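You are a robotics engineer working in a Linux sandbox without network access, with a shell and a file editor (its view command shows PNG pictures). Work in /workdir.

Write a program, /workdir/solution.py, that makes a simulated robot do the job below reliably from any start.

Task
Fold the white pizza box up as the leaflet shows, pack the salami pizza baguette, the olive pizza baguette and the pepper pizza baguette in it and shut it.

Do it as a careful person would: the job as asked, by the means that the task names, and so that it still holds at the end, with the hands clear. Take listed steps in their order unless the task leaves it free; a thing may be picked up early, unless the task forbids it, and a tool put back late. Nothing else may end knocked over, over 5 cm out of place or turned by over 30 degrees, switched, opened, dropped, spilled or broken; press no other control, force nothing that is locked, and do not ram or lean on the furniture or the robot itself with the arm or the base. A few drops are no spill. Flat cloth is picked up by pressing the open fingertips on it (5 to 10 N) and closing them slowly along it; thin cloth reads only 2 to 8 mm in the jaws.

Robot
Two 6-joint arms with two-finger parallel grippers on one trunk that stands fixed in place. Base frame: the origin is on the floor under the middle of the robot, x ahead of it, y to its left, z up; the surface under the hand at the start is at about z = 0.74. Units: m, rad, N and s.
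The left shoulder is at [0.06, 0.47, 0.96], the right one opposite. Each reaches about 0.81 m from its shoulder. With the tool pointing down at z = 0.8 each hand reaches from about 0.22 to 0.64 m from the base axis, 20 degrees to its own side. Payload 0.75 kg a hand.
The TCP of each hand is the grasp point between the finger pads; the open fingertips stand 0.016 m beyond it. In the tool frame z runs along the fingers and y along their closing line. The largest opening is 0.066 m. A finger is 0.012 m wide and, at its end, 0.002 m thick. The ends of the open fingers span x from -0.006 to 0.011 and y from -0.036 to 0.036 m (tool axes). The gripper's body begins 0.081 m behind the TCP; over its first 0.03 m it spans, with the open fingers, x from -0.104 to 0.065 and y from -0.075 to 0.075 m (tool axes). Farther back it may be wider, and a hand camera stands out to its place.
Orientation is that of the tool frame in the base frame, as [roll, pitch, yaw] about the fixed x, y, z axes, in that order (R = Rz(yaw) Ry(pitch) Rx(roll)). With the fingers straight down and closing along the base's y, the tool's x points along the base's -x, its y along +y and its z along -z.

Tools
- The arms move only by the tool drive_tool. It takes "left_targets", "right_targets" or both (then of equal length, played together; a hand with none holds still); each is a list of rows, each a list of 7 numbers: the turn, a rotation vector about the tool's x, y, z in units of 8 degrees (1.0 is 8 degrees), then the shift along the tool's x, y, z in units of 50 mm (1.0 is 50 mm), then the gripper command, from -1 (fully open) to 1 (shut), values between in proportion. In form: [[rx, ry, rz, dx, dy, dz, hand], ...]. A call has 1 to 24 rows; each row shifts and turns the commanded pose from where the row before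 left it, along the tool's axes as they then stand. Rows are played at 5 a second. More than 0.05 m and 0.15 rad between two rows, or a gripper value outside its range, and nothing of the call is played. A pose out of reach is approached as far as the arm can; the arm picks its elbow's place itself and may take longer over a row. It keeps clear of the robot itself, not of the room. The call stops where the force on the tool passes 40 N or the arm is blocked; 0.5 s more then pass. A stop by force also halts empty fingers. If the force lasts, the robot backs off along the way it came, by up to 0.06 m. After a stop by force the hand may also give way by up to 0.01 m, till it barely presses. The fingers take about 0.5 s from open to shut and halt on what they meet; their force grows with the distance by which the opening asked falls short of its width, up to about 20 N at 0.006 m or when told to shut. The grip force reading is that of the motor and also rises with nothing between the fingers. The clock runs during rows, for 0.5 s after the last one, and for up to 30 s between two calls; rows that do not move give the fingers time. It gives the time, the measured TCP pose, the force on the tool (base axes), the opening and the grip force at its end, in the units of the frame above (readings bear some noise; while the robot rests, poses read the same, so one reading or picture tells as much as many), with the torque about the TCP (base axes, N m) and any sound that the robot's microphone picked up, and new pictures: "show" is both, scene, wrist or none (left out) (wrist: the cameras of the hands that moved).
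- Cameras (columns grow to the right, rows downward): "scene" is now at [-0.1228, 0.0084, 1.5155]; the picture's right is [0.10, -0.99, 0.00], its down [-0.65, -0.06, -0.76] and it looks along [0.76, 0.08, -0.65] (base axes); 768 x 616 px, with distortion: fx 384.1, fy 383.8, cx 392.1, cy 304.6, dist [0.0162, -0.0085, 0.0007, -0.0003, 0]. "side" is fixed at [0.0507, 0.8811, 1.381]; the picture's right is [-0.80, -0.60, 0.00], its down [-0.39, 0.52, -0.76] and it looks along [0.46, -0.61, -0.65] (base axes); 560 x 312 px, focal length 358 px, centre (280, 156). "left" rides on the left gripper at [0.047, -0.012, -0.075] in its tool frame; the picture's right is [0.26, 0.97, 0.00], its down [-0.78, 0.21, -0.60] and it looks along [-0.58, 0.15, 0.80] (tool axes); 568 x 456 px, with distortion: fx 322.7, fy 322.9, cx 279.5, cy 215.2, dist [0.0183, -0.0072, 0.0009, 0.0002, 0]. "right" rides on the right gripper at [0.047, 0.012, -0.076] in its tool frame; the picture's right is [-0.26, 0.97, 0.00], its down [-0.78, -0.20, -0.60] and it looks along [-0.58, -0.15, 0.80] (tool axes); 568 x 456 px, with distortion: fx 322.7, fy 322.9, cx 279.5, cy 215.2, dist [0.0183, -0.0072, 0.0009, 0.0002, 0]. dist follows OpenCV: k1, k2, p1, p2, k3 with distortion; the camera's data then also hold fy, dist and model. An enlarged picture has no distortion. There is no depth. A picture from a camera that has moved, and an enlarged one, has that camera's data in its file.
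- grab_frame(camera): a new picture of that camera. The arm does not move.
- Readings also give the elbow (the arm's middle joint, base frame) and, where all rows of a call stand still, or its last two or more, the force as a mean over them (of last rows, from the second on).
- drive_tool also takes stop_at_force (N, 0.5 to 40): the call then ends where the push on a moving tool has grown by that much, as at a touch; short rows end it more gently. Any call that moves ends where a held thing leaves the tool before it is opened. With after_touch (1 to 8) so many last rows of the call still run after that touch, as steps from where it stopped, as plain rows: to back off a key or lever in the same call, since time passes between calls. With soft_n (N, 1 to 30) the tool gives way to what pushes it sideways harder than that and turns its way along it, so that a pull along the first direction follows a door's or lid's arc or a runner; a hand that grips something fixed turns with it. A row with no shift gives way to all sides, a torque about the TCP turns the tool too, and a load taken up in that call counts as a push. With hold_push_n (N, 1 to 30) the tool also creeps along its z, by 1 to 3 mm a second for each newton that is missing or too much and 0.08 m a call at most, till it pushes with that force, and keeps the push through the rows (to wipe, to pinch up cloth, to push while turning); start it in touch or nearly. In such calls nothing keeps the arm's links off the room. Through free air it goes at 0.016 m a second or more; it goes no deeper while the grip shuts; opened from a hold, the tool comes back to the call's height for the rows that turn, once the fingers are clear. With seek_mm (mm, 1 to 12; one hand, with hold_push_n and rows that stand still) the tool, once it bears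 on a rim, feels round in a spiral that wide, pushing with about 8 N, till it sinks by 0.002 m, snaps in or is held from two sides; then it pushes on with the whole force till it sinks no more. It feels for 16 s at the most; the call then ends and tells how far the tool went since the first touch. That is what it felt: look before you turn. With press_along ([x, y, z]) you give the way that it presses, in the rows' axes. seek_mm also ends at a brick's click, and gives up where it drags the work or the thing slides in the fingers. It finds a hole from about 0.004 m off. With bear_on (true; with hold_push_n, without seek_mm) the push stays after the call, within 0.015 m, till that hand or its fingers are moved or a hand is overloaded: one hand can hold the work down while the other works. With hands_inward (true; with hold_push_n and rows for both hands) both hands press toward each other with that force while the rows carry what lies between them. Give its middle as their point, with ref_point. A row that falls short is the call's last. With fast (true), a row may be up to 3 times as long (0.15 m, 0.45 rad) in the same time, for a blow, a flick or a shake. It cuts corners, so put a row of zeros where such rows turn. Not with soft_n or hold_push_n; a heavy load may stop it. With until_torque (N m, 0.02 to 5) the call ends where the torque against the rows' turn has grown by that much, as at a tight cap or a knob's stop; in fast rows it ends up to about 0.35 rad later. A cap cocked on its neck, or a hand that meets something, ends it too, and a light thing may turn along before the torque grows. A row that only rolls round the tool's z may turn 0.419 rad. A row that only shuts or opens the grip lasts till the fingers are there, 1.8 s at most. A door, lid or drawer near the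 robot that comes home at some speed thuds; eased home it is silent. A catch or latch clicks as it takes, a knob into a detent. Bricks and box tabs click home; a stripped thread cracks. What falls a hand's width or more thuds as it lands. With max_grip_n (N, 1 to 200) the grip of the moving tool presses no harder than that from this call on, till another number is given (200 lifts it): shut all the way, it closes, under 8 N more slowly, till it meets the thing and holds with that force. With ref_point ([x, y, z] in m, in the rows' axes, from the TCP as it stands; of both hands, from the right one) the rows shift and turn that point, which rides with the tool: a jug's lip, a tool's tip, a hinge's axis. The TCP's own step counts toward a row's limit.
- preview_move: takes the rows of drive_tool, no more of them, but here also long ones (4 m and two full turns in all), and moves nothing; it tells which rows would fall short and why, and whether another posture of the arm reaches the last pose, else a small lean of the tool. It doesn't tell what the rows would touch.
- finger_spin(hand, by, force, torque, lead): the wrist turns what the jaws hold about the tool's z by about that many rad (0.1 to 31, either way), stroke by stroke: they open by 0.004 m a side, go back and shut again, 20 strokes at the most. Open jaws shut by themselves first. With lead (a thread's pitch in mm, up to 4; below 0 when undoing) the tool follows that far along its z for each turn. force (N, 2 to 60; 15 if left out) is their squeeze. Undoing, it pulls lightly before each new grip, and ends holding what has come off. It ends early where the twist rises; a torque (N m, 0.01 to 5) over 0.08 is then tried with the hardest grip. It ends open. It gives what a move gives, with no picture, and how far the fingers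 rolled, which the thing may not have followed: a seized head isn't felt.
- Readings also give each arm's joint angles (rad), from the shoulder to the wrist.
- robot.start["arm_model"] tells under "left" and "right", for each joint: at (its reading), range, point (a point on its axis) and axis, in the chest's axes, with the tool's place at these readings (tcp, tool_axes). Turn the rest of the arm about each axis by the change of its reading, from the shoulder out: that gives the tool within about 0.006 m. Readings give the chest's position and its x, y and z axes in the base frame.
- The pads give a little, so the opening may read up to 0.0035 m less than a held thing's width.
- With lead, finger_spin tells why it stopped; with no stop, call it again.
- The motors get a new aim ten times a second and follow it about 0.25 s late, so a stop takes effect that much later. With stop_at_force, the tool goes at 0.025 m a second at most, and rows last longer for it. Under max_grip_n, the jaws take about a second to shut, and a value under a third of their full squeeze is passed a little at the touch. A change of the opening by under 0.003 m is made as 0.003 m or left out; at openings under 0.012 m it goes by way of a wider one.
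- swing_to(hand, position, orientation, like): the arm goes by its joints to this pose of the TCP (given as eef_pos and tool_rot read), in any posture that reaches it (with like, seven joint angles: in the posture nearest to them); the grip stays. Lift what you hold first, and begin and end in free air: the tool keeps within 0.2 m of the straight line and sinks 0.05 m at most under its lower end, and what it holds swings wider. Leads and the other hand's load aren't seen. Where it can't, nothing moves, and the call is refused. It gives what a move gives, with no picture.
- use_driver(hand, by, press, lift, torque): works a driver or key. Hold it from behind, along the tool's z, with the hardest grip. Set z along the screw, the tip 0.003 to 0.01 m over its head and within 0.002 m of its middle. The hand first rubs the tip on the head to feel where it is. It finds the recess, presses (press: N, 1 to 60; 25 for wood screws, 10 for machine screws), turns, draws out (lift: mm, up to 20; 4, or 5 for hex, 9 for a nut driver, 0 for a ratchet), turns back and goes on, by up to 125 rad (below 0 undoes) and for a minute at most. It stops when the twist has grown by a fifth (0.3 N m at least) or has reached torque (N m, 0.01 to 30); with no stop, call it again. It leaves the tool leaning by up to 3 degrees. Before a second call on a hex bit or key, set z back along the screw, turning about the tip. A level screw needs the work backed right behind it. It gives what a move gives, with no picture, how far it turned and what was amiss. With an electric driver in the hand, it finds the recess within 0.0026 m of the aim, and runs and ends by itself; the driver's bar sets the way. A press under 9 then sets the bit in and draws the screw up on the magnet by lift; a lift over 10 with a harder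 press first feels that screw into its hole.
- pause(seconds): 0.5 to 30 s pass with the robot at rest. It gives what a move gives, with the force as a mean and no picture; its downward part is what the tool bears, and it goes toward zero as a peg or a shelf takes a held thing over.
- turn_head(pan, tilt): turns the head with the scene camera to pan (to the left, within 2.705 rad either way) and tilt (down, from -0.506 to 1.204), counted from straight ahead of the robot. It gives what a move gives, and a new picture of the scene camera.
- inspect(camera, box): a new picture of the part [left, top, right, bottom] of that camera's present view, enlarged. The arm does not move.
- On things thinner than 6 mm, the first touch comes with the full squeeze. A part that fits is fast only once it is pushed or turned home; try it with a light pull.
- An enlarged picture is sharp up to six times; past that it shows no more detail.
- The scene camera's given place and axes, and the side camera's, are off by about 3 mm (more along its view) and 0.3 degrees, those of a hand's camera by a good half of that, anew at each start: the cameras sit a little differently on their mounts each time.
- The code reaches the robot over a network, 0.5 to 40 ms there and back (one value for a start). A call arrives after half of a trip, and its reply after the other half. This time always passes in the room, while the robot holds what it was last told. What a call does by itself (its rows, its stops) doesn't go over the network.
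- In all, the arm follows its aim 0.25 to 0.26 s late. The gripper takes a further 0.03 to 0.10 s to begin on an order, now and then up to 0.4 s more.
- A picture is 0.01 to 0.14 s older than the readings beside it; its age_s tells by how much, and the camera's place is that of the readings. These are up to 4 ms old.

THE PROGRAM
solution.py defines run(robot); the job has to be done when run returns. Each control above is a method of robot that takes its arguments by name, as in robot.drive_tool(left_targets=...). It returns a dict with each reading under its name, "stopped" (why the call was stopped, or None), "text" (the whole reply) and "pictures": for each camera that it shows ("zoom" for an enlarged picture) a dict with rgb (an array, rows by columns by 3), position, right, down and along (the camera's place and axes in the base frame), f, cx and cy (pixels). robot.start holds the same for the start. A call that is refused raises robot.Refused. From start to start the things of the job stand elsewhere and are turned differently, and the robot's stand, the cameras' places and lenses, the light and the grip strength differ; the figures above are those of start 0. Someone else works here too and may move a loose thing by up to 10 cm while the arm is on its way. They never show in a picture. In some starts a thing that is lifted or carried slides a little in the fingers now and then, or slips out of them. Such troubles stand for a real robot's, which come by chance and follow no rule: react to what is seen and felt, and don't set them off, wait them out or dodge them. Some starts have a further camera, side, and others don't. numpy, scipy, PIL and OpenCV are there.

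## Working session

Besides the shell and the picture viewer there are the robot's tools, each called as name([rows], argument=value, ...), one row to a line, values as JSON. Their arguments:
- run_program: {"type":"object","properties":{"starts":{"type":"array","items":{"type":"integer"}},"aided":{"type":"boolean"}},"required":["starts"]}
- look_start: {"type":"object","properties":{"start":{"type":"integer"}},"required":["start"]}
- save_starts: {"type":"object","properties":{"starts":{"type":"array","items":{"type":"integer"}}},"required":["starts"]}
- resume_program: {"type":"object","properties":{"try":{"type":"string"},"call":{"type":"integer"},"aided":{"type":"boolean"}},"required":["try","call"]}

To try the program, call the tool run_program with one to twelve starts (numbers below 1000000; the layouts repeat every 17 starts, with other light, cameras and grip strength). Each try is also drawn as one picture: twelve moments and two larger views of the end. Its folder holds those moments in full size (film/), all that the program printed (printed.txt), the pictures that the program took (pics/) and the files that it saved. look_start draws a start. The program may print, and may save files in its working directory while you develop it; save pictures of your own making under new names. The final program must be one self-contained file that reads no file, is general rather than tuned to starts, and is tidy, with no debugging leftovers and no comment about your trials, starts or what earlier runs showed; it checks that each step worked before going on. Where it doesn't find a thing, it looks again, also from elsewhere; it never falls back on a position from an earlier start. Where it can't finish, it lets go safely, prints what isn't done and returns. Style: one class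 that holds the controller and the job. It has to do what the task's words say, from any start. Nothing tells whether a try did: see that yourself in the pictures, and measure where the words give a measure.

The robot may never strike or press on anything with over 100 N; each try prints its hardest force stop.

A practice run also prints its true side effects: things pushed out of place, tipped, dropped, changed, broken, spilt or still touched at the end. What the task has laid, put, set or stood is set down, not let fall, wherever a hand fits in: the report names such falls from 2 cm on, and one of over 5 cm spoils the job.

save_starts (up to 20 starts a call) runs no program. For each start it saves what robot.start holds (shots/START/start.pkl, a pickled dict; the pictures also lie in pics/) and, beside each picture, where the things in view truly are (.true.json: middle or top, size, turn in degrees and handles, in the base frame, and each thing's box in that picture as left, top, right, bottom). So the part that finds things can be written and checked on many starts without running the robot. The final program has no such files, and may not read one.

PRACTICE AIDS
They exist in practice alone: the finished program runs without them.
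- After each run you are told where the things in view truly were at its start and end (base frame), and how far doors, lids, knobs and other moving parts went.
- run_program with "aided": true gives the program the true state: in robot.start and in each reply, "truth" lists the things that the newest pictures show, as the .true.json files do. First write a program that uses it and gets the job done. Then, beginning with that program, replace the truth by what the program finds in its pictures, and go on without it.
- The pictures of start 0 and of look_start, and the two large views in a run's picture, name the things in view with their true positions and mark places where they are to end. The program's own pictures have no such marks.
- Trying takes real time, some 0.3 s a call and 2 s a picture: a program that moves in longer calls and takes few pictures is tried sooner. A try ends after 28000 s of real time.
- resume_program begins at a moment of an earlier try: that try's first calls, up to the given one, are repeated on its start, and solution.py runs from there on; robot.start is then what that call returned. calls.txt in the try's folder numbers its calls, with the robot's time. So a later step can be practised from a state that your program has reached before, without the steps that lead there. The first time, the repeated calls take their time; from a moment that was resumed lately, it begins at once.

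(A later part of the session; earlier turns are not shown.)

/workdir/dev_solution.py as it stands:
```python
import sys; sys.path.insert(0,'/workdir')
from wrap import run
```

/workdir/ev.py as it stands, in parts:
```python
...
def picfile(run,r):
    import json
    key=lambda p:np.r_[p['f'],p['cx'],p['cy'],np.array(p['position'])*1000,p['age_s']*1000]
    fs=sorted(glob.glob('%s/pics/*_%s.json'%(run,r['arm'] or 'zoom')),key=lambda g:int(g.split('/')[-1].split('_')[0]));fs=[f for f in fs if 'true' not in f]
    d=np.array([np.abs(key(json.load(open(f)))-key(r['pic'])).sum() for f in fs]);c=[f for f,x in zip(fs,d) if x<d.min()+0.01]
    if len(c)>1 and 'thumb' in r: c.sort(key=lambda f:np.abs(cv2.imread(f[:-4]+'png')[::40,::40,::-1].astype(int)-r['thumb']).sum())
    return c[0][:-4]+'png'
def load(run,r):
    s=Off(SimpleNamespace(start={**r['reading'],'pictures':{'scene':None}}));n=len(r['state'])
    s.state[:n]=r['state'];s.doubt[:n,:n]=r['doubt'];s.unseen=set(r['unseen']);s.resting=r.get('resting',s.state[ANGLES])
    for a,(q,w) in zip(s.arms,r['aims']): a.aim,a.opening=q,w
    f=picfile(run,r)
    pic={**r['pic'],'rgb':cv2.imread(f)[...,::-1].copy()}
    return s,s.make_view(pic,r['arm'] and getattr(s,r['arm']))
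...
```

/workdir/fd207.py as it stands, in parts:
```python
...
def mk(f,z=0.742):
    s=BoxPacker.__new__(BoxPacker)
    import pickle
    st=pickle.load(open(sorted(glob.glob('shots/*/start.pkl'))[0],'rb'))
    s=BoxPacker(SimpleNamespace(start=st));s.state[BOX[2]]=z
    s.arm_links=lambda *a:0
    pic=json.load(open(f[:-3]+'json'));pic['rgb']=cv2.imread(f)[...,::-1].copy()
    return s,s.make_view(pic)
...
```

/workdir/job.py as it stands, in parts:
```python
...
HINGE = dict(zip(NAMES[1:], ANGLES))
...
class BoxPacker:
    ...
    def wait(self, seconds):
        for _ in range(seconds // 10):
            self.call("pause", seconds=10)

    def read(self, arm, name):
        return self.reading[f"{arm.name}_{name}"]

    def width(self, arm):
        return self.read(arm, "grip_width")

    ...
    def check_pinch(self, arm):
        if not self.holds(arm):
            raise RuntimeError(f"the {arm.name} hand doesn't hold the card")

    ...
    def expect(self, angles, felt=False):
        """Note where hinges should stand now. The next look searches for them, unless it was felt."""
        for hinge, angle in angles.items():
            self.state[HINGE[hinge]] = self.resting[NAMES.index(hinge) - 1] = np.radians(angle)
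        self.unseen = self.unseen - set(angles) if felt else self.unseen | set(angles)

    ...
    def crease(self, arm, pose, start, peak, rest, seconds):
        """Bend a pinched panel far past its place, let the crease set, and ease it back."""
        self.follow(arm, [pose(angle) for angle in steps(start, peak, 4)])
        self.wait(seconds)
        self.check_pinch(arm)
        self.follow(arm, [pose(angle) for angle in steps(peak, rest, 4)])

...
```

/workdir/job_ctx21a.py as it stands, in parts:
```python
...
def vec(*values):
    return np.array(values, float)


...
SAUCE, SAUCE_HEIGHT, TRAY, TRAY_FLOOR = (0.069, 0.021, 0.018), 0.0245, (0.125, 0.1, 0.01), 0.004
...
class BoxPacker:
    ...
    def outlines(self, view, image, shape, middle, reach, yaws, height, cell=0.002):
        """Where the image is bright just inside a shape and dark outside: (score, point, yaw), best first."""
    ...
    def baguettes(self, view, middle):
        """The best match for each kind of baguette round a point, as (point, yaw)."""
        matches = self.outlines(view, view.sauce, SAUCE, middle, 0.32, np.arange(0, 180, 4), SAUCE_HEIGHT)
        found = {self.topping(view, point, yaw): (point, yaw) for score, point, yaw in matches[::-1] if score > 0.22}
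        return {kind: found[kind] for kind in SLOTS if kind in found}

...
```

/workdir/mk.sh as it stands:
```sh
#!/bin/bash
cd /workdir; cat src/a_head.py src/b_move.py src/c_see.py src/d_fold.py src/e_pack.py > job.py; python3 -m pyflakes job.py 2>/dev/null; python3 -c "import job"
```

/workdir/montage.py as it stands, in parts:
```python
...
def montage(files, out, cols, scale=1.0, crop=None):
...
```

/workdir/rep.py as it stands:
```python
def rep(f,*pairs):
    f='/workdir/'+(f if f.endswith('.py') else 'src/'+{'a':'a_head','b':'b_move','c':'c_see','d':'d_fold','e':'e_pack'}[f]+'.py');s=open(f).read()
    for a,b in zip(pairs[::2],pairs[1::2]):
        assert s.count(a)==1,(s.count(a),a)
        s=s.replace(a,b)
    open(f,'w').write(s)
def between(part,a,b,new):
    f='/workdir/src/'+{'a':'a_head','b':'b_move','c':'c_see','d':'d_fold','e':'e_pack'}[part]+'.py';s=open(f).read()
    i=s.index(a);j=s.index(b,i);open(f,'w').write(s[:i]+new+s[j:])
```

```bash
cd /workdir; grep -n -B12 -A6 "crease l" runs/091_start267/log.txt | sed -n 1,24p | cut -c1-190; sed -n 400,575p runs/094_start315/calls.txt | sed 's/ s drive_tool/d/; s/ s / /' | awk '{printf "%s | ", $0} NR%12==0{print ""}'; python3 - <<'E'
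import glob,json,numpy as np
from fd207 import *
run='runs/094_start315'
for f in sorted(glob.glob(run+'/pics/*_zoom.json'),key=lambda g:int(g.split('/')[-1].split('_')[0]))[-60:]:
    j=json.load(open(f))
    R=np.array([j['right'],j['down'],j['along']]);d=R.T@np.array([(384-j['cx'])/j['f'],(307-j['cy'])/j['f'],1]);p=np.array(j['position']);p=p+d*(0.742-p[2])/d[2]
    if 780<j['f']<980 and 0.42<p[0]<0.46 and p[1]<0.12:
        s,v=mk(f[:-4]+'png');print(f,{k:(v[0][:2].round(3).tolist(),int(v[1])) for k,v in s.baguettes(v,vec(0.5,-0.05,0.742)).items()})
E
```

```text
67-  66   155    LOOK ok 0.99 (0.1s) box [445.  82.] -2.1 err [2.5 0.1] 0.1 |NS 32/32 
68-  67   155    HAND left ok 0.98 (1.1s) tip moved [0.  0.6 0.3] joints [ 0.3 -0.2  0.5  0.1  2.4  2.7] base [14.7  0.5  1.2]
69-  68   157      . l 1 at [-127.7   57.1   73.2] off [ 2.3 -2.9  0.2] 0.5° w 59.9/60 F [-5.  8.  1.] 
70-  69   159      . l 6 at [-129.6   59.8    8.3] off [ 0.4 -0.2  0.3] 0.2° w 59.9/60 F [ 1. -2.  3.] 
71-  69   159   press_down left 10
72-  70   160      . l 1 at [-129.8   60.     5.9] off [ 0.2 -0.  -0.1] 0.2° w 59.9/60 F [ 1. -0.  3.] 
73-  71   162      . l 10 at [-128.2   58.3    2.9] off [ 1.8 -1.7 -3.1] 0.7° w 59.6/60 F [-2.  1. 10.] hold_push_n
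74-  72   166     text: stopped in row 14 (left hand): the held thing left the tool; the commanded pose is now the measured one ['stopped in row 14 (left hand): the held thing left the tool;
75-  72   166     . l 0 at [-111.1   56.9    3.4] off [0. 0. 0.] 0.0° w 12.9/13 F [-0.  2.  4.] hold_push_n max_grip_n press_along
76-  72   166     . l 14 at [-111.1   56.9    3.4] off [0. 0. 0.] 0.0° w 12.9/13 F [-0.  2.  4.] hold_push_n max_grip_n
77-  72   166   crease_wall near 0.06
78-  74   168      . l 4 at [-104.5   58.2   10.8] off [ 2.  -1.8  0.8] 0.5° w 5.2/0 F [-1.  0. -5.] 
79:  74   168    crease left 90 130 80 10
80-  75   170       . l 10 at [-100.5   57.8   10.9] off [ 1.9 -2.2  2.4] 0.9° w 6.7/0 F [-10.   7.   5.] 
81-  77   184       . l 13 at [-106.8   60.2    8.3] off [ 0.8  0.2 -1.6] 0.6° w 1.9/0 F [ 6. -8. -5.] 
82-  78   185      . l 3 at [-106.8   60.4    8.8] off [ 0.9  0.4 -1.1] 0.3° w 23.7/24 F [ 6. -7. -4.] 
83-  79   186      . l 4 at [-111.3   60.1   30.2] off [-0.1  0.1 -0.4] 0.3° w 23.7/24 F [ 5. -7. -6.] 
84-  79   186    pinch left
85-  80   188       . l 5 at [-111.8   60.5   31.7] off [-0.5  0.5  1.1] 0.3° w 1.9/0 F [ 4. -3.  0.] 
86-  80   188    carry [402.  88.]
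87-  81   190       . l 6 at [-155.6   58.7   31.5] off [ 0.7 -1.4  0.9] 0.5° w 1.9/0 F [ 6. -8. -0.] 
88:  81   190    crease left 80 144 86 40
89-  82   193       . l 16 at [-83.5  57.8  22.7] off [ 0.7 -2.2  3.1] 0.6° w 2.2/0 F [-11.   7.   8.] 
90-  87   239       . l 15 at [-107.5   58.4   32.2] off [ 0.9 -1.6  1.2] 0.1° w 1.9/0 F [ 5. -7. -3.] 
400 1185.7d | 401 1186.7d | 402 1192.1d | 403 1193.8d | 404 1193.9 inspect | 405 1197.0d | 406 1198.1d | 407 1203.5d | 408 1206.4d | 409 1206.4 inspect | 410 1206.7 inspect | 411 1207.0 inspect | 
412 1213.3d | 413 1216.4d | 414 1216.4 inspect | 415 1216.7 grab_frame | 416 1218.8d | 417 1220.3d | 418 1222.2d | 419 1223.0d | 420 1223.0 inspect | 421 1224.0d | 422 1225.9d | 423 1226.6d | 
424 1226.6 inspect | 425 1228.2d | 426 1229.5d | 427 1234.9d | 428 1238.0d | 429 1238.0 inspect | 430 1238.2 inspect | 431 1244.6d | 432 1246.6d | 433 1246.6 grab_frame | 434 1248.5d | 435 1249.3d | 
436 1250.0d | 437 1251.3d | 438 1252.0d | 439 1254.6d | 440 1258.5d | 441 1259.4d | 442 1260.1 swing_to | 443 1261.5d | 444 1266.8d | 445 1268.9d | 446 1268.9 inspect | 447 1269.4 inspect | 
448 1270.9 turn_head | 449 1270.9 inspect | 450 1273.5 inspect | 451 1273.8 inspect | 452 1274.0 inspect | 453 1280.0d | 454 1283.1d | 455 1283.1 inspect | 456 1283.3 grab_frame | 457 1285.0d | 458 1286.6d | 459 1288.3d | 
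460 1289.0d | 461 1289.0 inspect | 462 1289.9d | 463 1291.7d | 464 1292.6d | 465 1292.6 inspect | 466 1294.1d | 467 1295.2d | 468 1300.6d | 469 1303.7d | 470 1303.7 inspect | 471 1304.0 inspect | 
472 1310.2d | 473 1312.4d | 474 1312.4 grab_frame | 475 1314.1d | 476 1315.5d | 477 1316.2d | 478 1318.7d | 479 1320.2d | 480 1320.9d | 481 1321.6d | 482 1322.4 swing_to | 483 1323.7d | 
484 1329.0d | 485 1331.5d | 486 1331.5 inspect | 487 1332.0 inspect | 488 1333.5 turn_head | 489 1333.5 inspect | 490 1335.8 inspect | 491 1336.1 inspect | 492 1336.3 inspect | 493 1342.2d | 494 1345.8d | 495 1345.8 inspect | 
496 1346.0 grab_frame | 497 1348.0d | 498 1349.5d | 499 1351.0d | 500 1351.7d | 501 1351.7 inspect | 502 1352.7d | 503 1353.6d | 504 1354.3d | 505 1354.3 inspect | 506 1355.9d | 507 1357.0d | 
508 1362.4d | 509 1365.5d | 510 1365.5 inspect | 511 1365.8 inspect | 512 1371.7d | 513 1374.0d | 514 1374.0 grab_frame | 515 1375.8d | 516 1376.5d | 517 1377.2d | 518 1378.6d | 519 1379.3d | 
520 1381.8d | 521 1383.1d | 522 1384.1d | 523 1384.8 swing_to | 524 1386.3d | 525 1391.7d | 526 1394.2d | 527 1394.2 inspect | 528 1394.7 inspect | 529 1396.2 turn_head | 530 1396.2 inspect | 531 1399.1 inspect | 
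532 1399.4 inspect | 533 1399.7 inspect | 534 1400.3 inspect | 535 1406.2d | 536 1408.5d | 537 1408.5 grab_frame | 538 1410.3d | 539 1411.7d | 540 1412.4d | 541 1414.9d | 542 1416.0d | 543 1416.7d | 
544 1417.5d | 545 1418.2 swing_to | 546 1419.5d | 547 1425.0d | 548 1427.5d | 549 1427.5 inspect | 550 1428.0 inspect | 551 1434.0d | 552 1435.5d | 553 1435.5 grab_frame | 554 1438.2d | 555 1438.9d | 
556 1438.9 grab_frame | 557 1440.6d | 558 1443.9d | 559 1445.5d | 560 1447.4d | 561 1451.5d | 562 1451.5 inspect | 563 1452.5d | 564 1452.5 inspect | 565 1454.3d | 566 1455.0d | 567 1455.7d | 
568 1456.4d | 569 1458.2d | 570 1459.7d | 571 1461.6d | 572 1467.0d | 573 1468.5d | 574 1468.5 inspect | 575 1468.8 inspect | runs/094_start315/pics/485_zoom.json {'salami': ([0.533, -0.109], 88), 'olive': ([0.455, -0.099], 84), 'pepper': ([0.375, -0.091], 84)}
runs/094_start315/pics/502_zoom.json {'salami': ([0.451, -0.057], 84), 'olive': ([0.373, -0.041], 80), 'pepper': ([0.287, -0.027], 88)}
runs/094_start315/pics/503_zoom.json {'salami': ([0.451, -0.057], 84), 'olive': ([0.373, -0.041], 80), 'pepper': ([0.287, -0.027], 84)}
runs/094_start315/pics/508_zoom.json {'salami': ([0.451, -0.057], 84), 'olive': ([0.373, -0.041], 80), 'pepper': ([0.287, -0.027], 84)}
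```

```bash
cd /workdir; python3 - <<'E'
from rep import rep, between
rep('b','self.unseen, self.resting = set(), np.zeros(len(HINGE))','self.unseen, self.creased, self.resting = set(), set(), np.zeros(len(HINGE))')
rep('c','options = np.radians(np.arange(-3, 125, size))','options = np.radians(np.arange(45 if first in self.creased else -3, 125, size))',
'''        """Swing each freshly moved hinge through its range, also with its child held level."""
''','''        """Swing each freshly moved hinge through its range, also with its child held level.
        A steep wall can look like a low one, but a creased one never sinks that far."""
''')
rep('d','''        self.wait(seconds)
        self.check_pinch(arm)
''','''        self.wait(seconds)
        if self.width(arm) < 0.0009:
            raise RuntimeError(f"the card has slipped from the {arm.name} hand")
''','''        self.check_pinch(arm)
        self.crease(arm, partial(bent, out=0.113)''','''        self.check_pinch(arm)
        self.creased.add(wall)
        self.expect({wall: 70})
        self.crease(arm, partial(bent, out=0.113)''')
E
./mk.sh; grep -n "self.crease(" job.py; echo '{"oracle":false,"misses":8}' > dev.json; cp dev_solution.py solution.py
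```

```text
1113:        self.crease(arm, partial(bent, out=0.113), 90, 130, 80, 10)
1119:        self.crease(arm, bent, 80, 144, 86, 40)
1150:        self.crease(self.left, pose, self.angle(ear), 150, 84, 20)
1377:        self.crease(self.left, pose, self.angle(wing), 151, 95, 50)
1389:        self.crease(self.left, pose, start, 145, 95, 40)
```

run_program(starts=[317,318,315,308,310], aided=true)

```text
start 317: the program ran to its end; ended at 1680 s after 691 calls; force stops 0; side effects: none; picture: runs/095_start317/film.png
truly, at the start (base frame, m): white pizza box middle [0.463, 0.219, 0.741], turned -2.0 degrees; salami pizza baguette middle [0.573, -0.129, 0.754], turned 90.0 degrees; white pizza box inside top [0.463, 0.221, 0.743], turned -2.0 degrees; olive pizza baguette middle [0.493, -0.123, 0.754], turned 88.0 degrees; pepper pizza baguette middle [0.413, -0.117, 0.754], turned 86.0 degrees; white pizza box left side middle [0.332, 0.224, 0.741], turned to 0.0 degrees (shut 90.0, open 0.0); white pizza box left front ear middle [0.328, 0.091, 0.741], turned to -0.0 degrees (shut 90.0, open 0.0); white pizza box front wall middle [0.458, 0.088, 0.741], turned to -0.0 degrees (shut 90.0, open 0.0); white pizza box wall top middle [0.458, 0.06, 0.741], turned to -0.0 degrees (shut 90.0, open 0.0); white pizza box inner wall middle [0.457, 0.033, 0.741], turned to 0.0 degrees (shut 90.0, open 0.0); white pizza box left back ear middle [0.337, 0.354, 0.741], turned to 0.0 degrees (shut 90.0, open 0.0); white pizza box back wall middle [0.468, 0.35, 0.741], turned to -0.0 degrees (shut 90.0, open 0.0); baking tray middle [0.493, -0.123, 0.746], turned 88.0 degrees; white pizza box right side middle [0.594, 0.214, 0.741], turned to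 0.0 degrees (shut 90.0, open 0.0); white pizza box right front ear middle [0.589, 0.082, 0.741], turned to -0.0 degrees (shut 90.0, open 0.0); white pizza box right back ear middle [0.599, 0.345, 0.741], turned to 0.0 degrees (shut 90.0, open 0.0)
truly, at the end (base frame, m): white pizza box middle [0.417, 0.169, 0.741], turned -1.0 degrees; salami pizza baguette middle [0.475, 0.167, 0.753], turned 88.0 degrees; white pizza box inside top [0.417, 0.171, 0.743], turned -1.0 degrees; olive pizza baguette middle [0.351, 0.169, 0.753], turned 89.0 degrees; blue t-shirt middle [0.49, -0.395, 0.779], its own corners (two of the hem, then the upper outer ends) [[0.409, -0.39, 0.746], [0.485, -0.372, 0.745], [0.507, -0.493, 0.745], [0.429, -0.322, 0.747]], the middle of its top edge [0.582, -0.448, 0.746], 17% lying open; white tub middle [0.481, -0.405, 0.777], turned -90.0 degrees; green shorts middle [0.476, 0.868, 0.777], its own corners (two of the hem, then the upper outer ends) [[0.424, 0.876, 0.745], [0.429, 0.759, 0.745], [0.538, 0.745, 0.747], [0.564, 0.894, 0.747]], the middle of its top edge [0.493, 0.79, 0.745], 18% lying open; red tub middle [0.476, 0.858, 0.777], turned -90.0 degrees; white pizza box left back ear middle [0.339, 0.273, 0.766], turned to 92.3 degrees (shut 90.0, open 0.0)
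truly, parts that move: white pizza box left side turns from 90 (shut) to 0 (open) degrees: 0 at the start, 0 to 141.3 on the way, 89.4 at the end; white pizza box left front ear turns from 90 (shut) to 0 (open) degrees: -0 at the start, -11.4 to 140.6 on the way, 89.6 at the end; white pizza box front wall turns from 90 (shut) to 0 (open) degrees: -0 at the start, -1.3 to 90.6 on the way, 89.4 at the end; white pizza box wall top turns from 90 (shut) to 0 (open) degrees: -0 at the start, -0.2 to 97 on the way, 86 at the end; white pizza box inner wall turns from 90 (shut) to 0 (open) degrees: 0 at the start, 0 to 108.9 on the way, 93.2 at the end; white pizza box left back ear turns from 90 (shut) to 0 (open) degrees: 0 at the start, -11.7 to 150.1 on the way, 92.3 at the end; white pizza box back wall turns from 90 (shut) to 0 (open) degrees: -0 at the start, -1 to 90.6 on the way, 90.5 at the end; white pizza box right side turns from 90 (shut) to 0 (open) degrees: 0 at the start, 0 to 142.7 on the way, 89.4 at the end
Trying to lock the front wall: the arm was stopped: stopped in row 7 (left hand): the held thing left the tool; the commanded pose is now the measured one.
The box is folded, packed and shut.

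start 318: the program ran to its end; ended at 1598 s after 658 calls; force stops 0; side effects: none; picture: runs/095_start318/film.png
truly, at the start (base frame, m): white pizza box middle [0.452, 0.033, 0.741], turned -3.0 degrees; salami pizza baguette middle [0.438, -0.314, 0.754], turned -82.0 degrees; white pizza box inside top [0.452, 0.035, 0.743], turned -3.0 degrees; olive pizza baguette middle [0.518, -0.309, 0.754], turned -84.0 degrees; pepper pizza baguette middle [0.598, -0.303, 0.754], turned -86.0 degrees; white pizza box left side middle [0.321, 0.04, 0.741], turned to 0.0 degrees (shut 90.0, open 0.0); white pizza box left back ear middle [0.328, 0.171, 0.741], turned to 0.0 degrees (shut 90.0, open 0.0); white pizza box back wall middle [0.459, 0.164, 0.741], turned to -0.0 degrees (shut 90.0, open 0.0); baking tray middle [0.518, -0.309, 0.746], turned -84.0 degrees; white pizza box left front ear middle [0.314, -0.092, 0.741], turned to -0.0 degrees (shut 90.0, open 0.0); blue t-shirt middle [0.49, -0.595, 0.779], its own corners (two of the hem, then the upper outer ends) [[0.409, -0.59, 0.746], [0.485, -0.572, 0.745], [0.506, -0.693, 0.745], [0.429, -0.522, 0.747]], the middle of its top edge [0.582, -0.648, 0.746], 17% lying open; white pizza box front wall middle [0.445, -0.098, 0.741], turned to -0.0 degrees (shut 90.0, open 0.0); white pizza box left lid wing middle [0.345, 0.3, 0.741], turned to 0.0 degrees (shut 90.0, open 0.0); white tub middle [0.481, -0.605, 0.777], turned -90.0 degrees; white pizza box wall top middle [0.443, -0.126, 0.741], turned to -0.0 degrees (shut 90.0, open 0.0); white pizza box lid middle [0.466, 0.29, 0.741], turned to 0.0 degrees (shut 90.0, open 0.0)
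truly, at the end (base frame, m): white pizza box middle [0.423, -0.005, 0.741], turned -3.0 degrees; salami pizza baguette middle [0.485, -0.005, 0.753], turned -95.0 degrees; white pizza box inside top [0.423, -0.004, 0.743], turned -3.0 degrees; olive pizza baguette middle [0.356, 0.0, 0.753], turned -92.0 degrees; pepper pizza baguette middle [0.422, 0.0, 0.753], turned -92.0 degrees; green shorts middle [0.477, 0.668, 0.777], its own corners (two of the hem, then the upper outer ends) [[0.425, 0.677, 0.745], [0.43, 0.559, 0.745], [0.538, 0.545, 0.747], [0.565, 0.695, 0.747]], the middle of its top edge [0.494, 0.59, 0.745], 18% lying open; blue t-shirt middle [0.49, -0.595, 0.779], its own corners (two of the hem, then the upper outer ends) [[0.409, -0.59, 0.746], [0.485, -0.572, 0.745], [0.506, -0.693, 0.745], [0.429, -0.522, 0.747]], the middle of its top edge [0.582, -0.648, 0.746], 17% lying open; red tub middle [0.476, 0.66, 0.777], turned -90.0 degrees; white tub middle [0.481, -0.605, 0.777], turned -90.0 degrees
truly, parts that move: white pizza box left side turns from 90 (shut) to 0 (open) degrees: 0 at the start, 0 to 140.5 on the way, 89.5 at the end; white pizza box left back ear turns from 90 (shut) to 0 (open) degrees: 0 at the start, -10 to 150.3 on the way, 90 at the end; white pizza box back wall turns from 90 (shut) to 0 (open) degrees: -0 at the start, -0.5 to 90.5 on the way, 90.5 at the end; white pizza box left front ear turns from 90 (shut) to 0 (open) degrees: -0 at the start, -9.7 to 145.3 on the way, 89.6 at the end; white pizza box front wall turns from 90 (shut) to 0 (open) degrees: -0 at the start, -1 to 90.6 on the way, 89.4 at the end; white pizza box left lid wing turns from 90 (shut) to 0 (open) degrees: 0 at the start, 0 to 144.2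 on the way, 87.9 at the end; white pizza box wall top turns from 90 (shut) to 0 (open) degrees: -0 at the start, -0.2 to 96.9 on the way, 92.1 at the end; white pizza box lid turns from 90 (shut) to 0 (open) degrees: 0 at the start, -2 to 92.6 on the way, 91.4 at the end
Trying to let go of the box: the arm was stopped: out of reach.
Trying to pack the olive baguette: the baguette isn't where it was.
The box is folded, packed and shut.

start 315: the program ran to its end; ended at 1628 s after 686 calls; force stops 0; side effects: none; picture: runs/095_start315/film.png
truly, at the start (base frame, m): white pizza box middle [0.447, 0.224, 0.741], turned 11.0 degrees; salami pizza baguette middle [0.534, -0.117, 0.754], turned 91.0 degrees; white pizza box inside top [0.446, 0.226, 0.743], turned 11.0 degrees; olive pizza baguette middle [0.454, -0.112, 0.754], turned 89.0 degrees; pepper pizza baguette middle [0.374, -0.108, 0.754], turned 87.0 degrees; baking tray middle [0.454, -0.112, 0.746], turned 89.0 degrees; white pizza box back wall middle [0.421, 0.353, 0.741], turned to -0.0 degrees (shut 90.0, open 0.0); white pizza box left front ear middle [0.344, 0.069, 0.741], turned to 0.0 degrees (shut 90.0, open 0.0); white pizza box inner wall middle [0.483, 0.042, 0.741], turned to 0.0 degrees (shut 90.0, open 0.0); white pizza box right back ear middle [0.549, 0.378, 0.741], turned to 0.0 degrees (shut 90.0, open 0.0); white pizza box right side middle [0.575, 0.25, 0.741], turned to 0.0 degrees (shut 90.0, open 0.0); white pizza box wall top middle [0.478, 0.068, 0.741], turned to -0.0 degrees (shut 90.0, open 0.0); white pizza box left back ear middle [0.293, 0.327, 0.741], turned to 0.0 degrees (shut 90.0, open 0.0); white pizza box left side middle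 [0.318, 0.199, 0.741], turned to 0.0 degrees (shut 90.0, open 0.0); white pizza box front wall middle [0.472, 0.096, 0.741], turned to -0.0 degrees (shut 90.0, open 0.0); white pizza box lid middle [0.396, 0.477, 0.741], turned to -0.0 degrees (shut 90.0, open 0.0)
truly, at the end (base frame, m): white pizza box middle [0.42, 0.17, 0.741], turned -1.0 degrees; salami pizza baguette middle [0.48, 0.173, 0.753], turned 89.0 degrees; white pizza box inside top [0.42, 0.172, 0.743], turned -1.0 degrees; olive pizza baguette middle [0.355, 0.173, 0.753], turned 90.0 degrees; pepper pizza baguette middle [0.419, 0.17, 0.753], turned 89.0 degrees; blue t-shirt middle [0.49, -0.395, 0.779], its own corners (two of the hem, then the upper outer ends) [[0.409, -0.39, 0.746], [0.485, -0.372, 0.745], [0.506, -0.493, 0.745], [0.429, -0.322, 0.747]], the middle of its top edge [0.582, -0.448, 0.746], 17% lying open; white tub middle [0.481, -0.405, 0.777], turned -90.0 degrees; green shorts middle [0.477, 0.867, 0.777], its own corners (two of the hem, then the upper outer ends) [[0.425, 0.876, 0.745], [0.43, 0.759, 0.745], [0.538, 0.744, 0.747], [0.565, 0.894, 0.747]], the middle of its top edge [0.493, 0.789, 0.745], 18% lying open; red tub middle [0.476, 0.858, 0.777], turned -90.0 degrees
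truly, parts that move: white pizza box back wall turns from 90 (shut) to 0 (open) degrees: -0 at the start, -0.2 to 90.6 on the way, 90.5 at the end; white pizza box left front ear turns from 90 (shut) to 0 (open) degrees: 0 at the start, -11.1 to 144.4 on the way, 89.6 at the end; white pizza box inner wall turns from 90 (shut) to 0 (open) degrees: 0 at the start, 0 to 109.6 on the way, 94.5 at the end; white pizza box right back ear turns from 90 (shut) to 0 (open) degrees: 0 at the start, -14.4 to 150.8 on the way, 92.1 at the end; white pizza box right side turns from 90 (shut) to 0 (open) degrees: 0 at the start, 0 to 142.6 on the way, 89.4 at the end; white pizza box wall top turns from 90 (shut) to 0 (open) degrees: -0 at the start, -0.1 to 97.4 on the way, 84.7 at the end; white pizza box left back ear turns from 90 (shut) to 0 (open) degrees: 0 at the start, -11.4 to 149.3 on the way, 92.2 at the end; white pizza box left side turns from 90 (shut) to 0 (open) degrees: 0 at the start, 0 to 141.2 on the way, 89.4 at the end
Trying to pack the salami baguette: the salami baguette is out of reach.
The box is folded, packed and shut.

start 308: the program ran to its end; ended at 1559 s after 643 calls; force stops 0; side effects: none; picture: runs/095_start308/film.png
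truly, at the start (base frame, m): white pizza box middle [0.461, 0.281, 0.741], turned -3.0 degrees; salami pizza baguette middle [0.536, -0.107, 0.754], turned 87.0 degrees; white pizza box inside top [0.461, 0.283, 0.743], turned -3.0 degrees; olive pizza baguette middle [0.456, -0.097, 0.754], turned 85.0 degrees; pepper pizza baguette middle [0.377, -0.086, 0.754], turned 83.0 degrees; white pizza box left front ear middle [0.324, 0.155, 0.741], turned to -0.0 degrees (shut 90.0, open 0.0); white pizza box left side middle [0.33, 0.287, 0.741], turned to 0.0 degrees (shut 90.0, open 0.0); white pizza box front wall middle [0.455, 0.15, 0.741], turned to -0.0 degrees (shut 90.0, open 0.0); white pizza box wall top middle [0.454, 0.122, 0.741], turned to -0.0 degrees (shut 90.0, open 0.0); white pizza box inner wall middle [0.453, 0.095, 0.741], turned to 0.0 degrees (shut 90.0, open 0.0); baking tray middle [0.456, -0.097, 0.746], turned 85.0 degrees; white pizza box left back ear middle [0.336, 0.418, 0.741], turned to 0.0 degrees (shut 90.0, open 0.0); white pizza box back wall middle [0.467, 0.412, 0.741], turned to 0.0 degrees (shut 90.0, open 0.0); white pizza box right front ear middle [0.586, 0.143, 0.741], turned to -0.0 degrees (shut 90.0, open 0.0); white pizza box right side middle [0.592, 0.275, 0.741], turned to 0.0 degrees (shut 90.0, open 0.0); white pizza box right back ear middle [0.598, 0.406, 0.741], turned to 0.0 degrees (shut 90.0, open 0.0)
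truly, at the end (base frame, m): white pizza box middle [0.417, 0.175, 0.741], turned -1.0 degrees; salami pizza baguette middle [0.48, 0.174, 0.753], turned 90.0 degrees; white pizza box inside top [0.417, 0.176, 0.743], turned -1.0 degrees; olive pizza baguette middle [0.354, 0.174, 0.753], turned 88.0 degrees; pepper pizza baguette middle [0.415, 0.174, 0.753], turned 89.0 degrees; blue t-shirt middle [0.49, -0.395, 0.779], its own corners (two of the hem, then the upper outer ends) [[0.409, -0.39, 0.746], [0.485, -0.372, 0.745], [0.506, -0.493, 0.745], [0.429, -0.322, 0.747]], the middle of its top edge [0.582, -0.448, 0.746], 17% lying open; white tub middle [0.481, -0.405, 0.777], turned -90.0 degrees; green shorts middle [0.477, 0.867, 0.777], its own corners (two of the hem, then the upper outer ends) [[0.425, 0.876, 0.745], [0.43, 0.759, 0.745], [0.538, 0.744, 0.747], [0.565, 0.894, 0.747]], the middle of its top edge [0.493, 0.789, 0.745], 18% lying open; red tub middle [0.476, 0.858, 0.777], turned -90.0 degrees; white pizza box left back ear middle [0.34, 0.279, 0.766], turned to 90.6 degrees (shut 90.0, open 0.0)
truly, parts that move: white pizza box left front ear turns from 90 (shut) to 0 (open) degrees: -0 at the start, -12.7 to 147.3 on the way, 89.6 at the end; white pizza box left side turns from 90 (shut) to 0 (open) degrees: 0 at the start, 0 to 141.9 on the way, 89.4 at the end; white pizza box front wall turns from 90 (shut) to 0 (open) degrees: -0 at the start, -0.2 to 90.6 on the way, 89.4 at the end; white pizza box wall top turns from 90 (shut) to 0 (open) degrees: -0 at the start, -0.2 to 97.4 on the way, 91.5 at the end; white pizza box inner wall turns from 90 (shut) to 0 (open) degrees: 0 at the start, 0 to 109.5 on the way, 87.7 at the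 end; white pizza box left back ear turns from 90 (shut) to 0 (open) degrees: 0 at the start, -13 to 150.7 on the way, 90.6 at the end; white pizza box back wall turns from 90 (shut) to 0 (open) degrees: 0 at the start, -0.7 to 90.5 on the way, 90.5 at the end; white pizza box right front ear turns from 90 (shut) to 0 (open) degrees: -0 at the start, -15.3 to 129.3 on the way, 89.6 at the end
The box is folded, packed and shut.

start 310: the program ran to its end; ended at 1617 s after 659 calls; force stops 0; side effects: none; picture: runs/095_start310/film.png
truly, at the start (base frame, m): white pizza box middle [0.505, 0.224, 0.741], turned -8.0 degrees; salami pizza baguette middle [0.416, -0.107, 0.754], turned -87.0 degrees; white pizza box inside top [0.505, 0.225, 0.743], turned -8.0 degrees; olive pizza baguette middle [0.496, -0.108, 0.754], turned -89.0 degrees; pepper pizza baguette middle [0.576, -0.11, 0.754], turned -91.0 degrees; white pizza box left side middle [0.375, 0.243, 0.741], turned to 0.0 degrees (shut 90.0, open 0.0); baking tray middle [0.496, -0.108, 0.746], turned -89.0 degrees; white pizza box left front ear middle [0.356, 0.112, 0.741], turned to -0.0 degrees (shut 90.0, open 0.0); white pizza box left back ear middle [0.394, 0.372, 0.741], turned to 0.0 degrees (shut 90.0, open 0.0); white pizza box front wall middle [0.485, 0.094, 0.741], turned to -0.0 degrees (shut 90.0, open 0.0); white pizza box back wall middle [0.524, 0.354, 0.741], turned to -0.0 degrees (shut 90.0, open 0.0); white pizza box inner wall middle [0.477, 0.039, 0.741], turned to 0.0 degrees (shut 90.0, open 0.0); white pizza box wall top middle [0.481, 0.066, 0.741], turned to -0.0 degrees (shut 90.0, open 0.0); white pizza box right side middle [0.634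, 0.204, 0.741], turned to 0.0 degrees (shut 90.0, open 0.0); white pizza box right front ear middle [0.615, 0.073, 0.741], turned to -0.0 degrees (shut 90.0, open 0.0); white pizza box right back ear middle [0.653, 0.334, 0.741], turned to 0.0 degrees (shut 90.0, open 0.0)
truly, at the end (base frame, m): white pizza box middle [0.42, 0.173, 0.741], turned -2.0 degrees; salami pizza baguette middle [0.48, 0.165, 0.753], turned -96.0 degrees; white pizza box inside top [0.42, 0.175, 0.743], turned -2.0 degrees; olive pizza baguette middle [0.354, 0.172, 0.753], turned -84.0 degrees; pepper pizza baguette middle [0.418, 0.173, 0.753], turned -91.0 degrees; blue t-shirt middle [0.49, -0.395, 0.779], its own corners (two of the hem, then the upper outer ends) [[0.409, -0.39, 0.746], [0.485, -0.372, 0.745], [0.506, -0.493, 0.745], [0.429, -0.322, 0.747]], the middle of its top edge [0.582, -0.448, 0.746], 17% lying open; white tub middle [0.481, -0.405, 0.777], turned -90.0 degrees; green shorts middle [0.477, 0.867, 0.777], its own corners (two of the hem, then the upper outer ends) [[0.425, 0.876, 0.745], [0.43, 0.759, 0.745], [0.538, 0.744, 0.747], [0.565, 0.894, 0.747]], the middle of its top edge [0.493, 0.789, 0.745], 18% lying open; red tub middle [0.476, 0.858, 0.777], turned -90.0 degrees; white pizza box left back ear middle [0.344, 0.278, 0.766], turned to 92.4 degrees (shut 90.0, open 0.0)
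truly, parts that move: white pizza box left side turns from 90 (shut) to 0 (open) degrees: 0 at the start, 0 to 142 on the way, 89.3 at the end; white pizza box left front ear turns from 90 (shut) to 0 (open) degrees: -0 at the start, -12.8 to 144.7 on the way, 89.6 at the end; white pizza box left back ear turns from 90 (shut) to 0 (open) degrees: 0 at the start, -13.1 to 150.1 on the way, 92.4 at the end; white pizza box front wall turns from 90 (shut) to 0 (open) degrees: -0 at the start, -1.2 to 90.6 on the way, 89.4 at the end; white pizza box back wall turns from 90 (shut) to 0 (open) degrees: -0 at the start, -0.6 to 90.6 on the way, 90.5 at the end; white pizza box inner wall turns from 90 (shut) to 0 (open) degrees: 0 at the start, 0 to 104.4 on the way, 91.6 at the end; white pizza box wall top turns from 90 (shut) to 0 (open) degrees: -0 at the start, -0.1 to 97.5 on the way, 87.6 at the end; white pizza box right side turns from 90 (shut) to 0 (open) degrees: 0 at the start, 0 to 142.6 on the way, 89.3 at the end
The box is folded, packed and shut.
```

```bash
cd /workdir; cp job.py solution.py; python3 - <<'E'
import glob,re
import numpy as np
for f in sorted(glob.glob('runs/095*/log.txt')):
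    L=open(f).read().split('\n');out=[];side=None
    for i,l in enumerate(L):
        if 'raise_side' in l: side=l.split()[-1][0]
        if re.search(r'\d\s+== 4',l): break
        if 'hold_push_n max_grip_n' in l: out.append(side+'sq'+re.search(r'w (\S+)',l)[1])
        if re.search(r'\d\s+crease ',l): out.append(side+'CR'+re.search(r'w (\S+?)/',L[i+1])[1] if ' w ' in L[i+1] else '?')
    print(f[5:-8],' '.join(out))
    for i,l in enumerate(L):
        m=re.search(r'F \[(.*?)\]',l)
        if m and np.linalg.norm(np.array(m[1].split(),float))>26:
            ctx=next(x for x in L[i::-1] if ' . ' not in x and 'text' not in x and 'LOOK' not in x and 'HAND' not in x)
            print('   ',ctx.split(None,2)[2][:30],'|',re.sub(r'\s+',' ',l)[:130])
E
grep -n "FOOD\|arrange\|drag_tray\|MISS\|hold_box\|fetch_box\|drag r\|drag l\|grasp_b" runs/095_start315/log.txt | tail -32 | cut -c1-230; grep -B14 -A3 "MISS" runs/095_start318/log.txt | cut -c1-210
```

```text
095_start308 nsq52.9/44 nsq12.2/13 nsq12.2/13 nCR2.2 nCR2.2 fsq44.0/43 fsq12.9/13 fsq12.9/13 fCR2.2 fCR2.6
095_start310 nsq53.9/44 nsq12.8/13 nsq12.8/13 nCR2.2 nCR2.4 fsq52.2/43 fsq13.8/13 fCR2.2 fCR2.6
095_start315 nsq52.9/44 nsq13.7/13 nsq13.7/13 nCR2.2 nCR2.5 fsq47.3/43 fsq14.0/13 fCR2.5 fCR2.8
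095_start317 nsq53.8/44 nsq13.7/13 nCR2.5 nCR2.8 fsq44.2/43 fsq14.6/13 fCR2.5 fCR2.8
095_start318 nsq50.5/44 nsq12.6/13 nsq12.6/13 nCR2.5 nCR2.9 fsq44.6/43 fsq14.4/13 fCR2.5 fCR2.8
    pinch right |  351 936 . r 1 at [-105. -41.9 33.2] off [1.5 3.1 8.2] 0.8° w 2.5/0 F [ -4. -13. 23.] 
    carry [410. -75.] |  355 942 . r 1 at [-115.4 -45.4 32.3] off [-2.4 7.3 7.3] 1.3° w 2.1/0 F [-10. -7. 25.] 
    approach left [-40. 402.  56.] |  367 960 . r 6 at [-103. -52.8 32.1] off [1.5 4.5 7.1] 1.2° w 2.1/0 F [ -6. -10. 25.] 
    carry [410. 165.] |  370 971 . r 30 at [-81.8 180.2 33.9] off [3.8 3. 8.9] 1.4° w 2.1/0 F [ -5. -16. 20.] 
41:  42    80    drag left [-15.  -5.   0.] 8
329: 314   865   hold_box [410. 116.]
372: 350   943   hold_box [410. 170.]
395: 372  1028   hold_box [410. 170.]
421: 397  1115   hold_box [410. 170.]
455: 429  1205   FOOD salami [ 539. -117.] 92 err [ 5. -0.] 1 | olive [ 459. -111.] 88 err [5. 1.] -1 | pepper [ 379. -107.] 88 err [5. 1.] 1 | tray [ 458. -112.] 0
456: 429  1205   arrange
457: 429  1205    hold_box [378. 192.] 0.008
480: 447  1236    drag_tray [-90.  80.   0.]
481: 448  1236     FOOD salami [ 539. -117.] 92 err [5. 0.] 1 | olive [ 459. -113.] 88 err [ 5. -1.] -1 | pepper [ 379. -109.] 88 err [ 5. -1.] 1 | tray [ 459. -111.] 0
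487: 453  1247     drag right [-90.  80.   0.] 9
495: 462  1265     FOOD salami [459. -56.] 84 err [5. 1.] -1 | olive [379. -44.] 84 err [4. 1.] 1 | pepper [293. -32.] 88 err [4. 1.] -1 | tray [379. -44.] -6
496: 463  1265   FOOD salami [459. -56.] 84 err [5. 1.] -1 | olive [379. -44.] 84 err [4. 1.] 1 | pepper [293. -32.] 88 err [4. 1.] -1 | tray [380. -45.] -6
497: 463  1265  MISS the salami baguette is out of reach < pack
504: 468  1267   FOOD salami [459. -55.] 84 err [5. 2.] -1 | olive [379. -45.] 84 err [4. 0.] 1 | pepper [293. -33.] 88 err [4. 0.] -1 | tray [379. -44.] -6
505: 468  1267   arrange
506: 468  1267    hold_box [378. 213.] 0.008
529: 486  1300    drag_tray [-19.  20.   0.]
530: 487  1300     FOOD salami [459. -57.] 84 err [5. 0.] -1 | olive [379. -45.] 84 err [4. 0.] 1 | pepper [293. -33.] 88 err [4. 0.] -1 | tray [380. -45.] -6
539: 495  1315     drag right [-19.  20.   0.] 9
548: 505  1331     FOOD salami [449. -45.] 84 err [5. 1.] 0 | olive [369. -31.] 84 err [3. 1.] 2 | pepper [285. -17.] 88 err [5. 1.] 1 | tray [372. -32.] -8
549: 506  1331   FOOD salami [449. -47.] 84 err [ 5. -1.] 0 | olive [369. -33.] 84 err [ 3. -1.] 2 | pepper [285. -19.] 88 err [ 5. -1.] 1 | tray [371. -31.] -8
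550: 506  1331   grasp_baguette left [449. -47. 740.] 26
578: 535  1374   FOOD salami [431. 216.] 92 err [ 3. -0.] -1 | olive [369. -32.] 84 err [ 3. -0.] 2 | pepper [285. -18.] 88 err [ 5. -0.] 1 | tray [370. -32.] -8
579: 535  1374   grasp_baguette left [369. -32. 740.] 10
605: 562  1415   FOOD salami [431. 217.] 92 err [3. 1.] -1 | olive [331. 211.] 92 err [4. 0.] 0 | pepper [285. -19.] 88 err [ 5. -1.] 1 | tray [371. -31.] -8
624: 579  1441   grasp_baguette left [285. -19. 740.] 0
650: 605  1480  drag_tray [ 88. -80.  -0.]
651: 606  1480   FOOD salami [441. 218.] 92 err [3. 1.] -1 | olive [317. 212.] 92 err [4. 2.] -1 | pepper [381. 210.] 92 err [ 5. -0.] -1 | tray [370. -32.] -8
655: 611  1491   drag right [ 88. -80.  -0.] 9
663: 620  1512   FOOD salami [441. 217.] 92 err [3. 0.] -1 | olive [317. 211.] 92 err [4. 1.] -1 | pepper [381. 211.] 92 err [5. 1.] -1 | tray [ 453. -105.] -8
669: 621  1514    hold_box [425. 170.]
 434  1187   crease left -13.9 145 95 40
 436  1196      . l 40 at [ 19.9 239.3 194.3] off [-0.1 -2.6  0.8] 0.8° w 2.1/0 F [-7.  5.  6.] 
 441  1242      . l 13 at [ 20.  240.6 209.1] off [-0.  -2.7  0.4] 0.4° w 2.0/0 F [ 8. -6. -2.] 
 441  1242   let_go left 0.03 0.05
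 442  1243      . l 3 at [ 18.9 241.3 208.3] off [-1.1 -1.9 -0.4] 0.7° w 30.0/30 F [ 5. -5. -2.] max_grip_n
 443  1244      . l 2 at [  0.8 200.9 231.3] off [-0.5 -2.2 -0.6] 0.7° w 30.0/30 F [ 1.  0. -5.] 
 445  1251     . l 30 at [-105.   429.2  312.3] off [-0.9 -2.6  2.3] 0.4° w 30.0/30 F [-5. -3. -4.] 
 447  1251   LOOK ok 0.87 (1.6s) box [413. 165.] 0.0 err [0.6 0.3] 0.1 |NS 90/90 FS 89/89 NB 90/89 FB 90/88 NF 90/90 FF 93/90 FW 97/89!! WT 89/92 IW 89/88 BW 33/31 LID 20/? NW 85/? FWi 84/? FL 83/84 
 448  1254  CHECKPOINT 10 call 448
 448  1254  == 10 let go of the box
 448  1254  release_box
 448  1254   let_go right
 449  1256      text: None ["right hand out of reach, approached as far as the arm can: row 1 (row 1: the arm can't take that pose from this posture; short by 0.0 m and 0.052 rad)"]
 449  1256      . r 3 at [-105.3  -50.    34.8] off [0. 0. 0.] 0.0° w 26.0/26 F [ 0.  2. -0.] max_grip_n
 449  1256  MISS the arm was stopped: out of reach < play < play < set_jaws < let_go < release_box
 449  1256  back_off
 451  1258     . r 3 at [-105.6  -50.5   34.1] off [0.1 0.1 0.1] 0.2° w 44.0/44 F [-4. -6.  1.] max_grip_n
 452  1259     . r 6 at [-105.9 -102.    79. ] off [ 0.1  0.6 -1.9] 0.2° w 44.0/44 F [ 5. 10. -6.] 
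--
 504  1342     . r 4 at [48.3 -1.2  7.9] off [-2.7 -1.2 -4.1] 0.8° w 57.7/58 F [3. 3. 3.] max_grip_n
 505  1344     . r 7 at [49.4 -0.5 88.8] off [-1.6 -0.5 -0.2] 0.4° w 57.7/58 F [-1. -2. -5.] 
 507  1351     . r 26 at [-104.  -529.   313.7] off [-0.3  1.3  2.3] 0.3° w 57.7/58 F [ 7. -4.  3.] 
 508  1351   LOOK ok 0.80 (0.2s) box [383. -80.] 2.9 err [ 1.  -1.1] -0.1 |NS 91/? FS 89/? NB 90/? FB 90/? NF 91/? FF 98/? FW 85/? WT 89/? IW 89/? BW 31/? LID 20/? NW 85/? FWi 83/? FL 83/84 
 510  1352  CHECKPOINT 12 call 510
 510  1352  == 12 pack the olive baguette
 510  1352  pack olive
 511  1352   LOOK ok 0.80 (0.2s) box [383. -80.] 2.9 err [ 1.1 -1.1] -0.1 |NS 91/? FS 89/? NB 90/? FB 90/? NF 91/? FF 98/? FW 86/? WT 89/? IW 89/? BW 31/? LID 20/? NW 85/? FWi 83/? FL 83/84 
 512  1352   FOOD salami [431. -74.] 92 err [ 1. -2.] -2 | olive [ 519. -310.] 96 err [ 1. -1.] 0 | pepper [ 599. -304.] 96 err [ 1. -1.] 2 | tray [ 520. -311.] 6
 512  1352   grasp_baguette right [ 519. -310.  739.] 0
 514  1359      . r 25 at [ 126.2 -234.1   88.9] off [2.  2.3 1.9] 0.4° w 63.7/66 F [-11.  -4.   1.] 
 515  1359    SIGHT moved [-1. -7.  0.] 1
 516  1362      . r 5 at [ 122.8 -242.5   37.4] off [0.  0.9 1.4] 0.2° w 63.7/66 F [3. 1. 3.] 
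 517  1363      . r 1 at [ 123.  -242.8   35.3] off [ 0.2  0.6 -0.7] 0.3° w 63.7/66 F [3. 1. 4.] 
 518  1363  MISS the baguette isn't where it was < sight_baguette < sight_baguette < side_offset < grasp_baguette < pack
 518  1363  back_off
 519  1364     . r 3 at [ 122.7 -243.    34.8] off [-0.1  0.4 -1.2] 0.3° w 63.7/66 F [2. 1. 4.] max_grip_n
 520  1366     . r 6 at [ 124.2 -243.5  105.3] off [ 1.4 -0.2 -0.7] 0.5° w 63.7/66 F [-1. -1. -6.] 
```

```bash
cd /workdir; grep -A22 "MISS the baguette" runs/095_start318/log.txt | tail -16 | cut -c1-170; grep -n "may_stop" src/d_fold.py src/e_pack.py | cut -c1-170; cat > sightchk.py <<'E'
from ev import *
def one(a):
    run,r=a;s,v=load(run,r);p,y=r['args']
    m=s.outlines(v, v.sauce, SAUCE, p, 0.03, y + np.arange(-12, 13), SAUCE_HEIGHT, 0.001)
    return run[5:],r['n'],round(float(m[0][0]),2) if m else 0,picfile(run,r)
if __name__=='__main__':
    from multiprocessing import Pool
    jobs=[(run,r) for run in sorted(glob.glob('runs/09[15]_*'))+sorted(glob.glob('runs/087_*')) for r in pickle.load(open(run+'/rec.pkl','rb')) if r['kind']=='sight']
    R=Pool(2).map(one,jobs)
    print(np.percentile([r[2] for r in R],[0,2,10,50,90]))
    for r in sorted(R,key=lambda r:r[2])[:8]: print(r)
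    montage.montage([r[3] for r in sorted(R,key=lambda r:r[2])[:4]],'m1.png',4)
E
time python3 sightchk.py
```

```text
 528  1371    LOOK ok 0.78 (0.2s) box [383. -80.] 2.9 err [ 0.7 -0.9] -0.1 |NS 91/? FS 89/? NB 90/? FB 90/? NF 91/? FF 98/? FW 87/? WT 90/? IW 89/? BW 32/? LID 19/? NW 85
 528  1371  pack olive
 529  1371   LOOK ok 0.79 (0.2s) box [383. -80.] 2.9 err [ 0.8 -0.9] -0.1 |NS 91/? FS 89/? NB 90/? FB 90/? NF 92/? FF 99/? FW 87/? WT 89/? IW 89/? BW 31/? LID 19/? NW 85/
 530  1371   FOOD salami [431. -74.] 92 err [ 1. -2.] -2 | olive [ 459. -294.] 96 err [ 1. -1.] -1 | pepper [ 601. -304.] 92 err [ 3. -1.] -2 | tray [ 521. -310.] 6
 530  1371   grasp_baguette right [ 459. -294.  739.] 0
 531  1381      . r 24 at [  67.8 -215.7   88.5] off [2.5 2.3 1.5] 0.6° w 63.7/66 F [-8. -4.  0.] 
 532  1381    SIGHT moved [ 0. -6.  0.] 2
 533  1384      . r 5 at [  65.6 -222.1   36.8] off [0.6 1.8 0.8] 0.3° w 63.7/66 F [2. 2. 4.] 
 534  1385      . r 1 at [  65.5 -223.4   35.9] off [ 0.4  0.6 -0.1] 0.2° w 63.7/66 F [2. 1. 3.] 
 535  1385    SIGHT moved [-1.  0.  0.] -1
 536  1386      . r 5 at [  65.5 -224.3   10.7] off [ 0.5 -0.3  0.7] 0.3° w 63.7/66 F [3. 2. 3.] 
 537  1390      . r 8 at [  64.3 -225.3    9.1] off [-0.7 -1.3 -0.9] 0.3° w 42.9/0 F [-1.  0.  4.] max_grip_n
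 538  1392      . r 5 at [  62.8 -225.8   12.1] off [-2.2 -1.8 -0.9] 0.6° w 42.9/0 F [ 5.  2. -6.] 
 539  1394      . r 7 at [  65.1 -224.9   90. ] off [ 0.1 -0.9 -0. ] 0.1° w 42.9/0 F [-2. -1. -6.] 
 540  1398     . r 17 at [-50.7   0.5  88.4] off [ 0.3  0.5 -1.6] 0.2° w 42.9/0 F [ -7. -10.  -1.] 
 541  1398   LOOK ok 0.79 (0.2s) box [383. -80.] 2.9 err [ 1.6 -0.9] 0.2 |NS 90/91 FS 90/89 NB 90/89 FB 90/88 NF 93/90 FF 99/? FW 87/89 WT 89/92 IW 89/87 BW 31/31 LID 20/
src/d_fold.py:106:        self.follow(arm, squeeze + squeeze[-1:] * 2, hold_push_n=force, max_grip_n=grip, may_stop=True)
src/d_fold.py:116:                    hold_push_n=6, may_stop=True)
src/d_fold.py:117:        self.set_jaws(arm, [arm.opening] * 10, hold_push_n=6, bear_on=True, may_stop=True)
src/d_fold.py:133:        self.follow(arm, [bent(90, 0.113)] * 4, may_stop=True)
src/d_fold.py:281:        self.follow(left, [pose(fold, -0.003) for fold in steps(118, 136, 5)], may_stop=True)
src/d_fold.py:284:        self.follow(left, [pose(fold, -0.004, 0.002) for fold in (*steps(136, 160, 5), 160, 160)], may_stop=True)
src/d_fold.py:288:                    may_stop=True)
src/d_fold.py:292:                self.follow(left, [(point, tool, 0.0)] * 3, stride=0.002, may_stop=True)
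src/d_fold.py:296:        self.follow(left, [(vec(x, -0.116, 0.018), Ry(-pitch) @ DOWN, OPEN)], stride=0.003, may_stop=True)
src/e_pack.py:149:        self.follow(arm, [moved(self.hand(arm), (0, 0, 0.003))] * 5, may_stop=True)
src/e_pack.py:305:            self.shift(arm, (0, 0, -drop), stride=0.004, stop_at_force=6, may_stop=True)
src/e_pack.py:307:        self.set_jaws(arm, [opening] * 3, max_grip_n=200, may_stop=True)
src/e_pack.py:308:        self.follow(arm, [self.backed(arm, self.hand(arm), 0.07)], stride=0.012, may_stop=True)
[0.  0.2 0.3 0.4 0.5]
('095_start318', 518, 0, 'runs/095_start318/pics/574_right.png')
('095_start315', 490, 0.22, 'runs/095_start315/pics/546_right.png')
('087_start179', 531, 0.23, 'runs/087_start179/pics/589_right.png')
('087_start179', 494, 0.24, 'runs/087_start179/pics/552_right.png')
('095_start308', 452, 0.26, 'runs/095_start308/pics/507_right.png')
('095_start315', 451, 0.26, 'runs/095_start315/pics/506_right.png')
('087_start172', 460, 0.26, 'runs/087_start172/pics/514_right.png')
('087_start178', 468, 0.27, 'runs/087_start178/pics/524_right.png')
real	0m13.693s
user	0m24.217s
sys	0m0.833s
```

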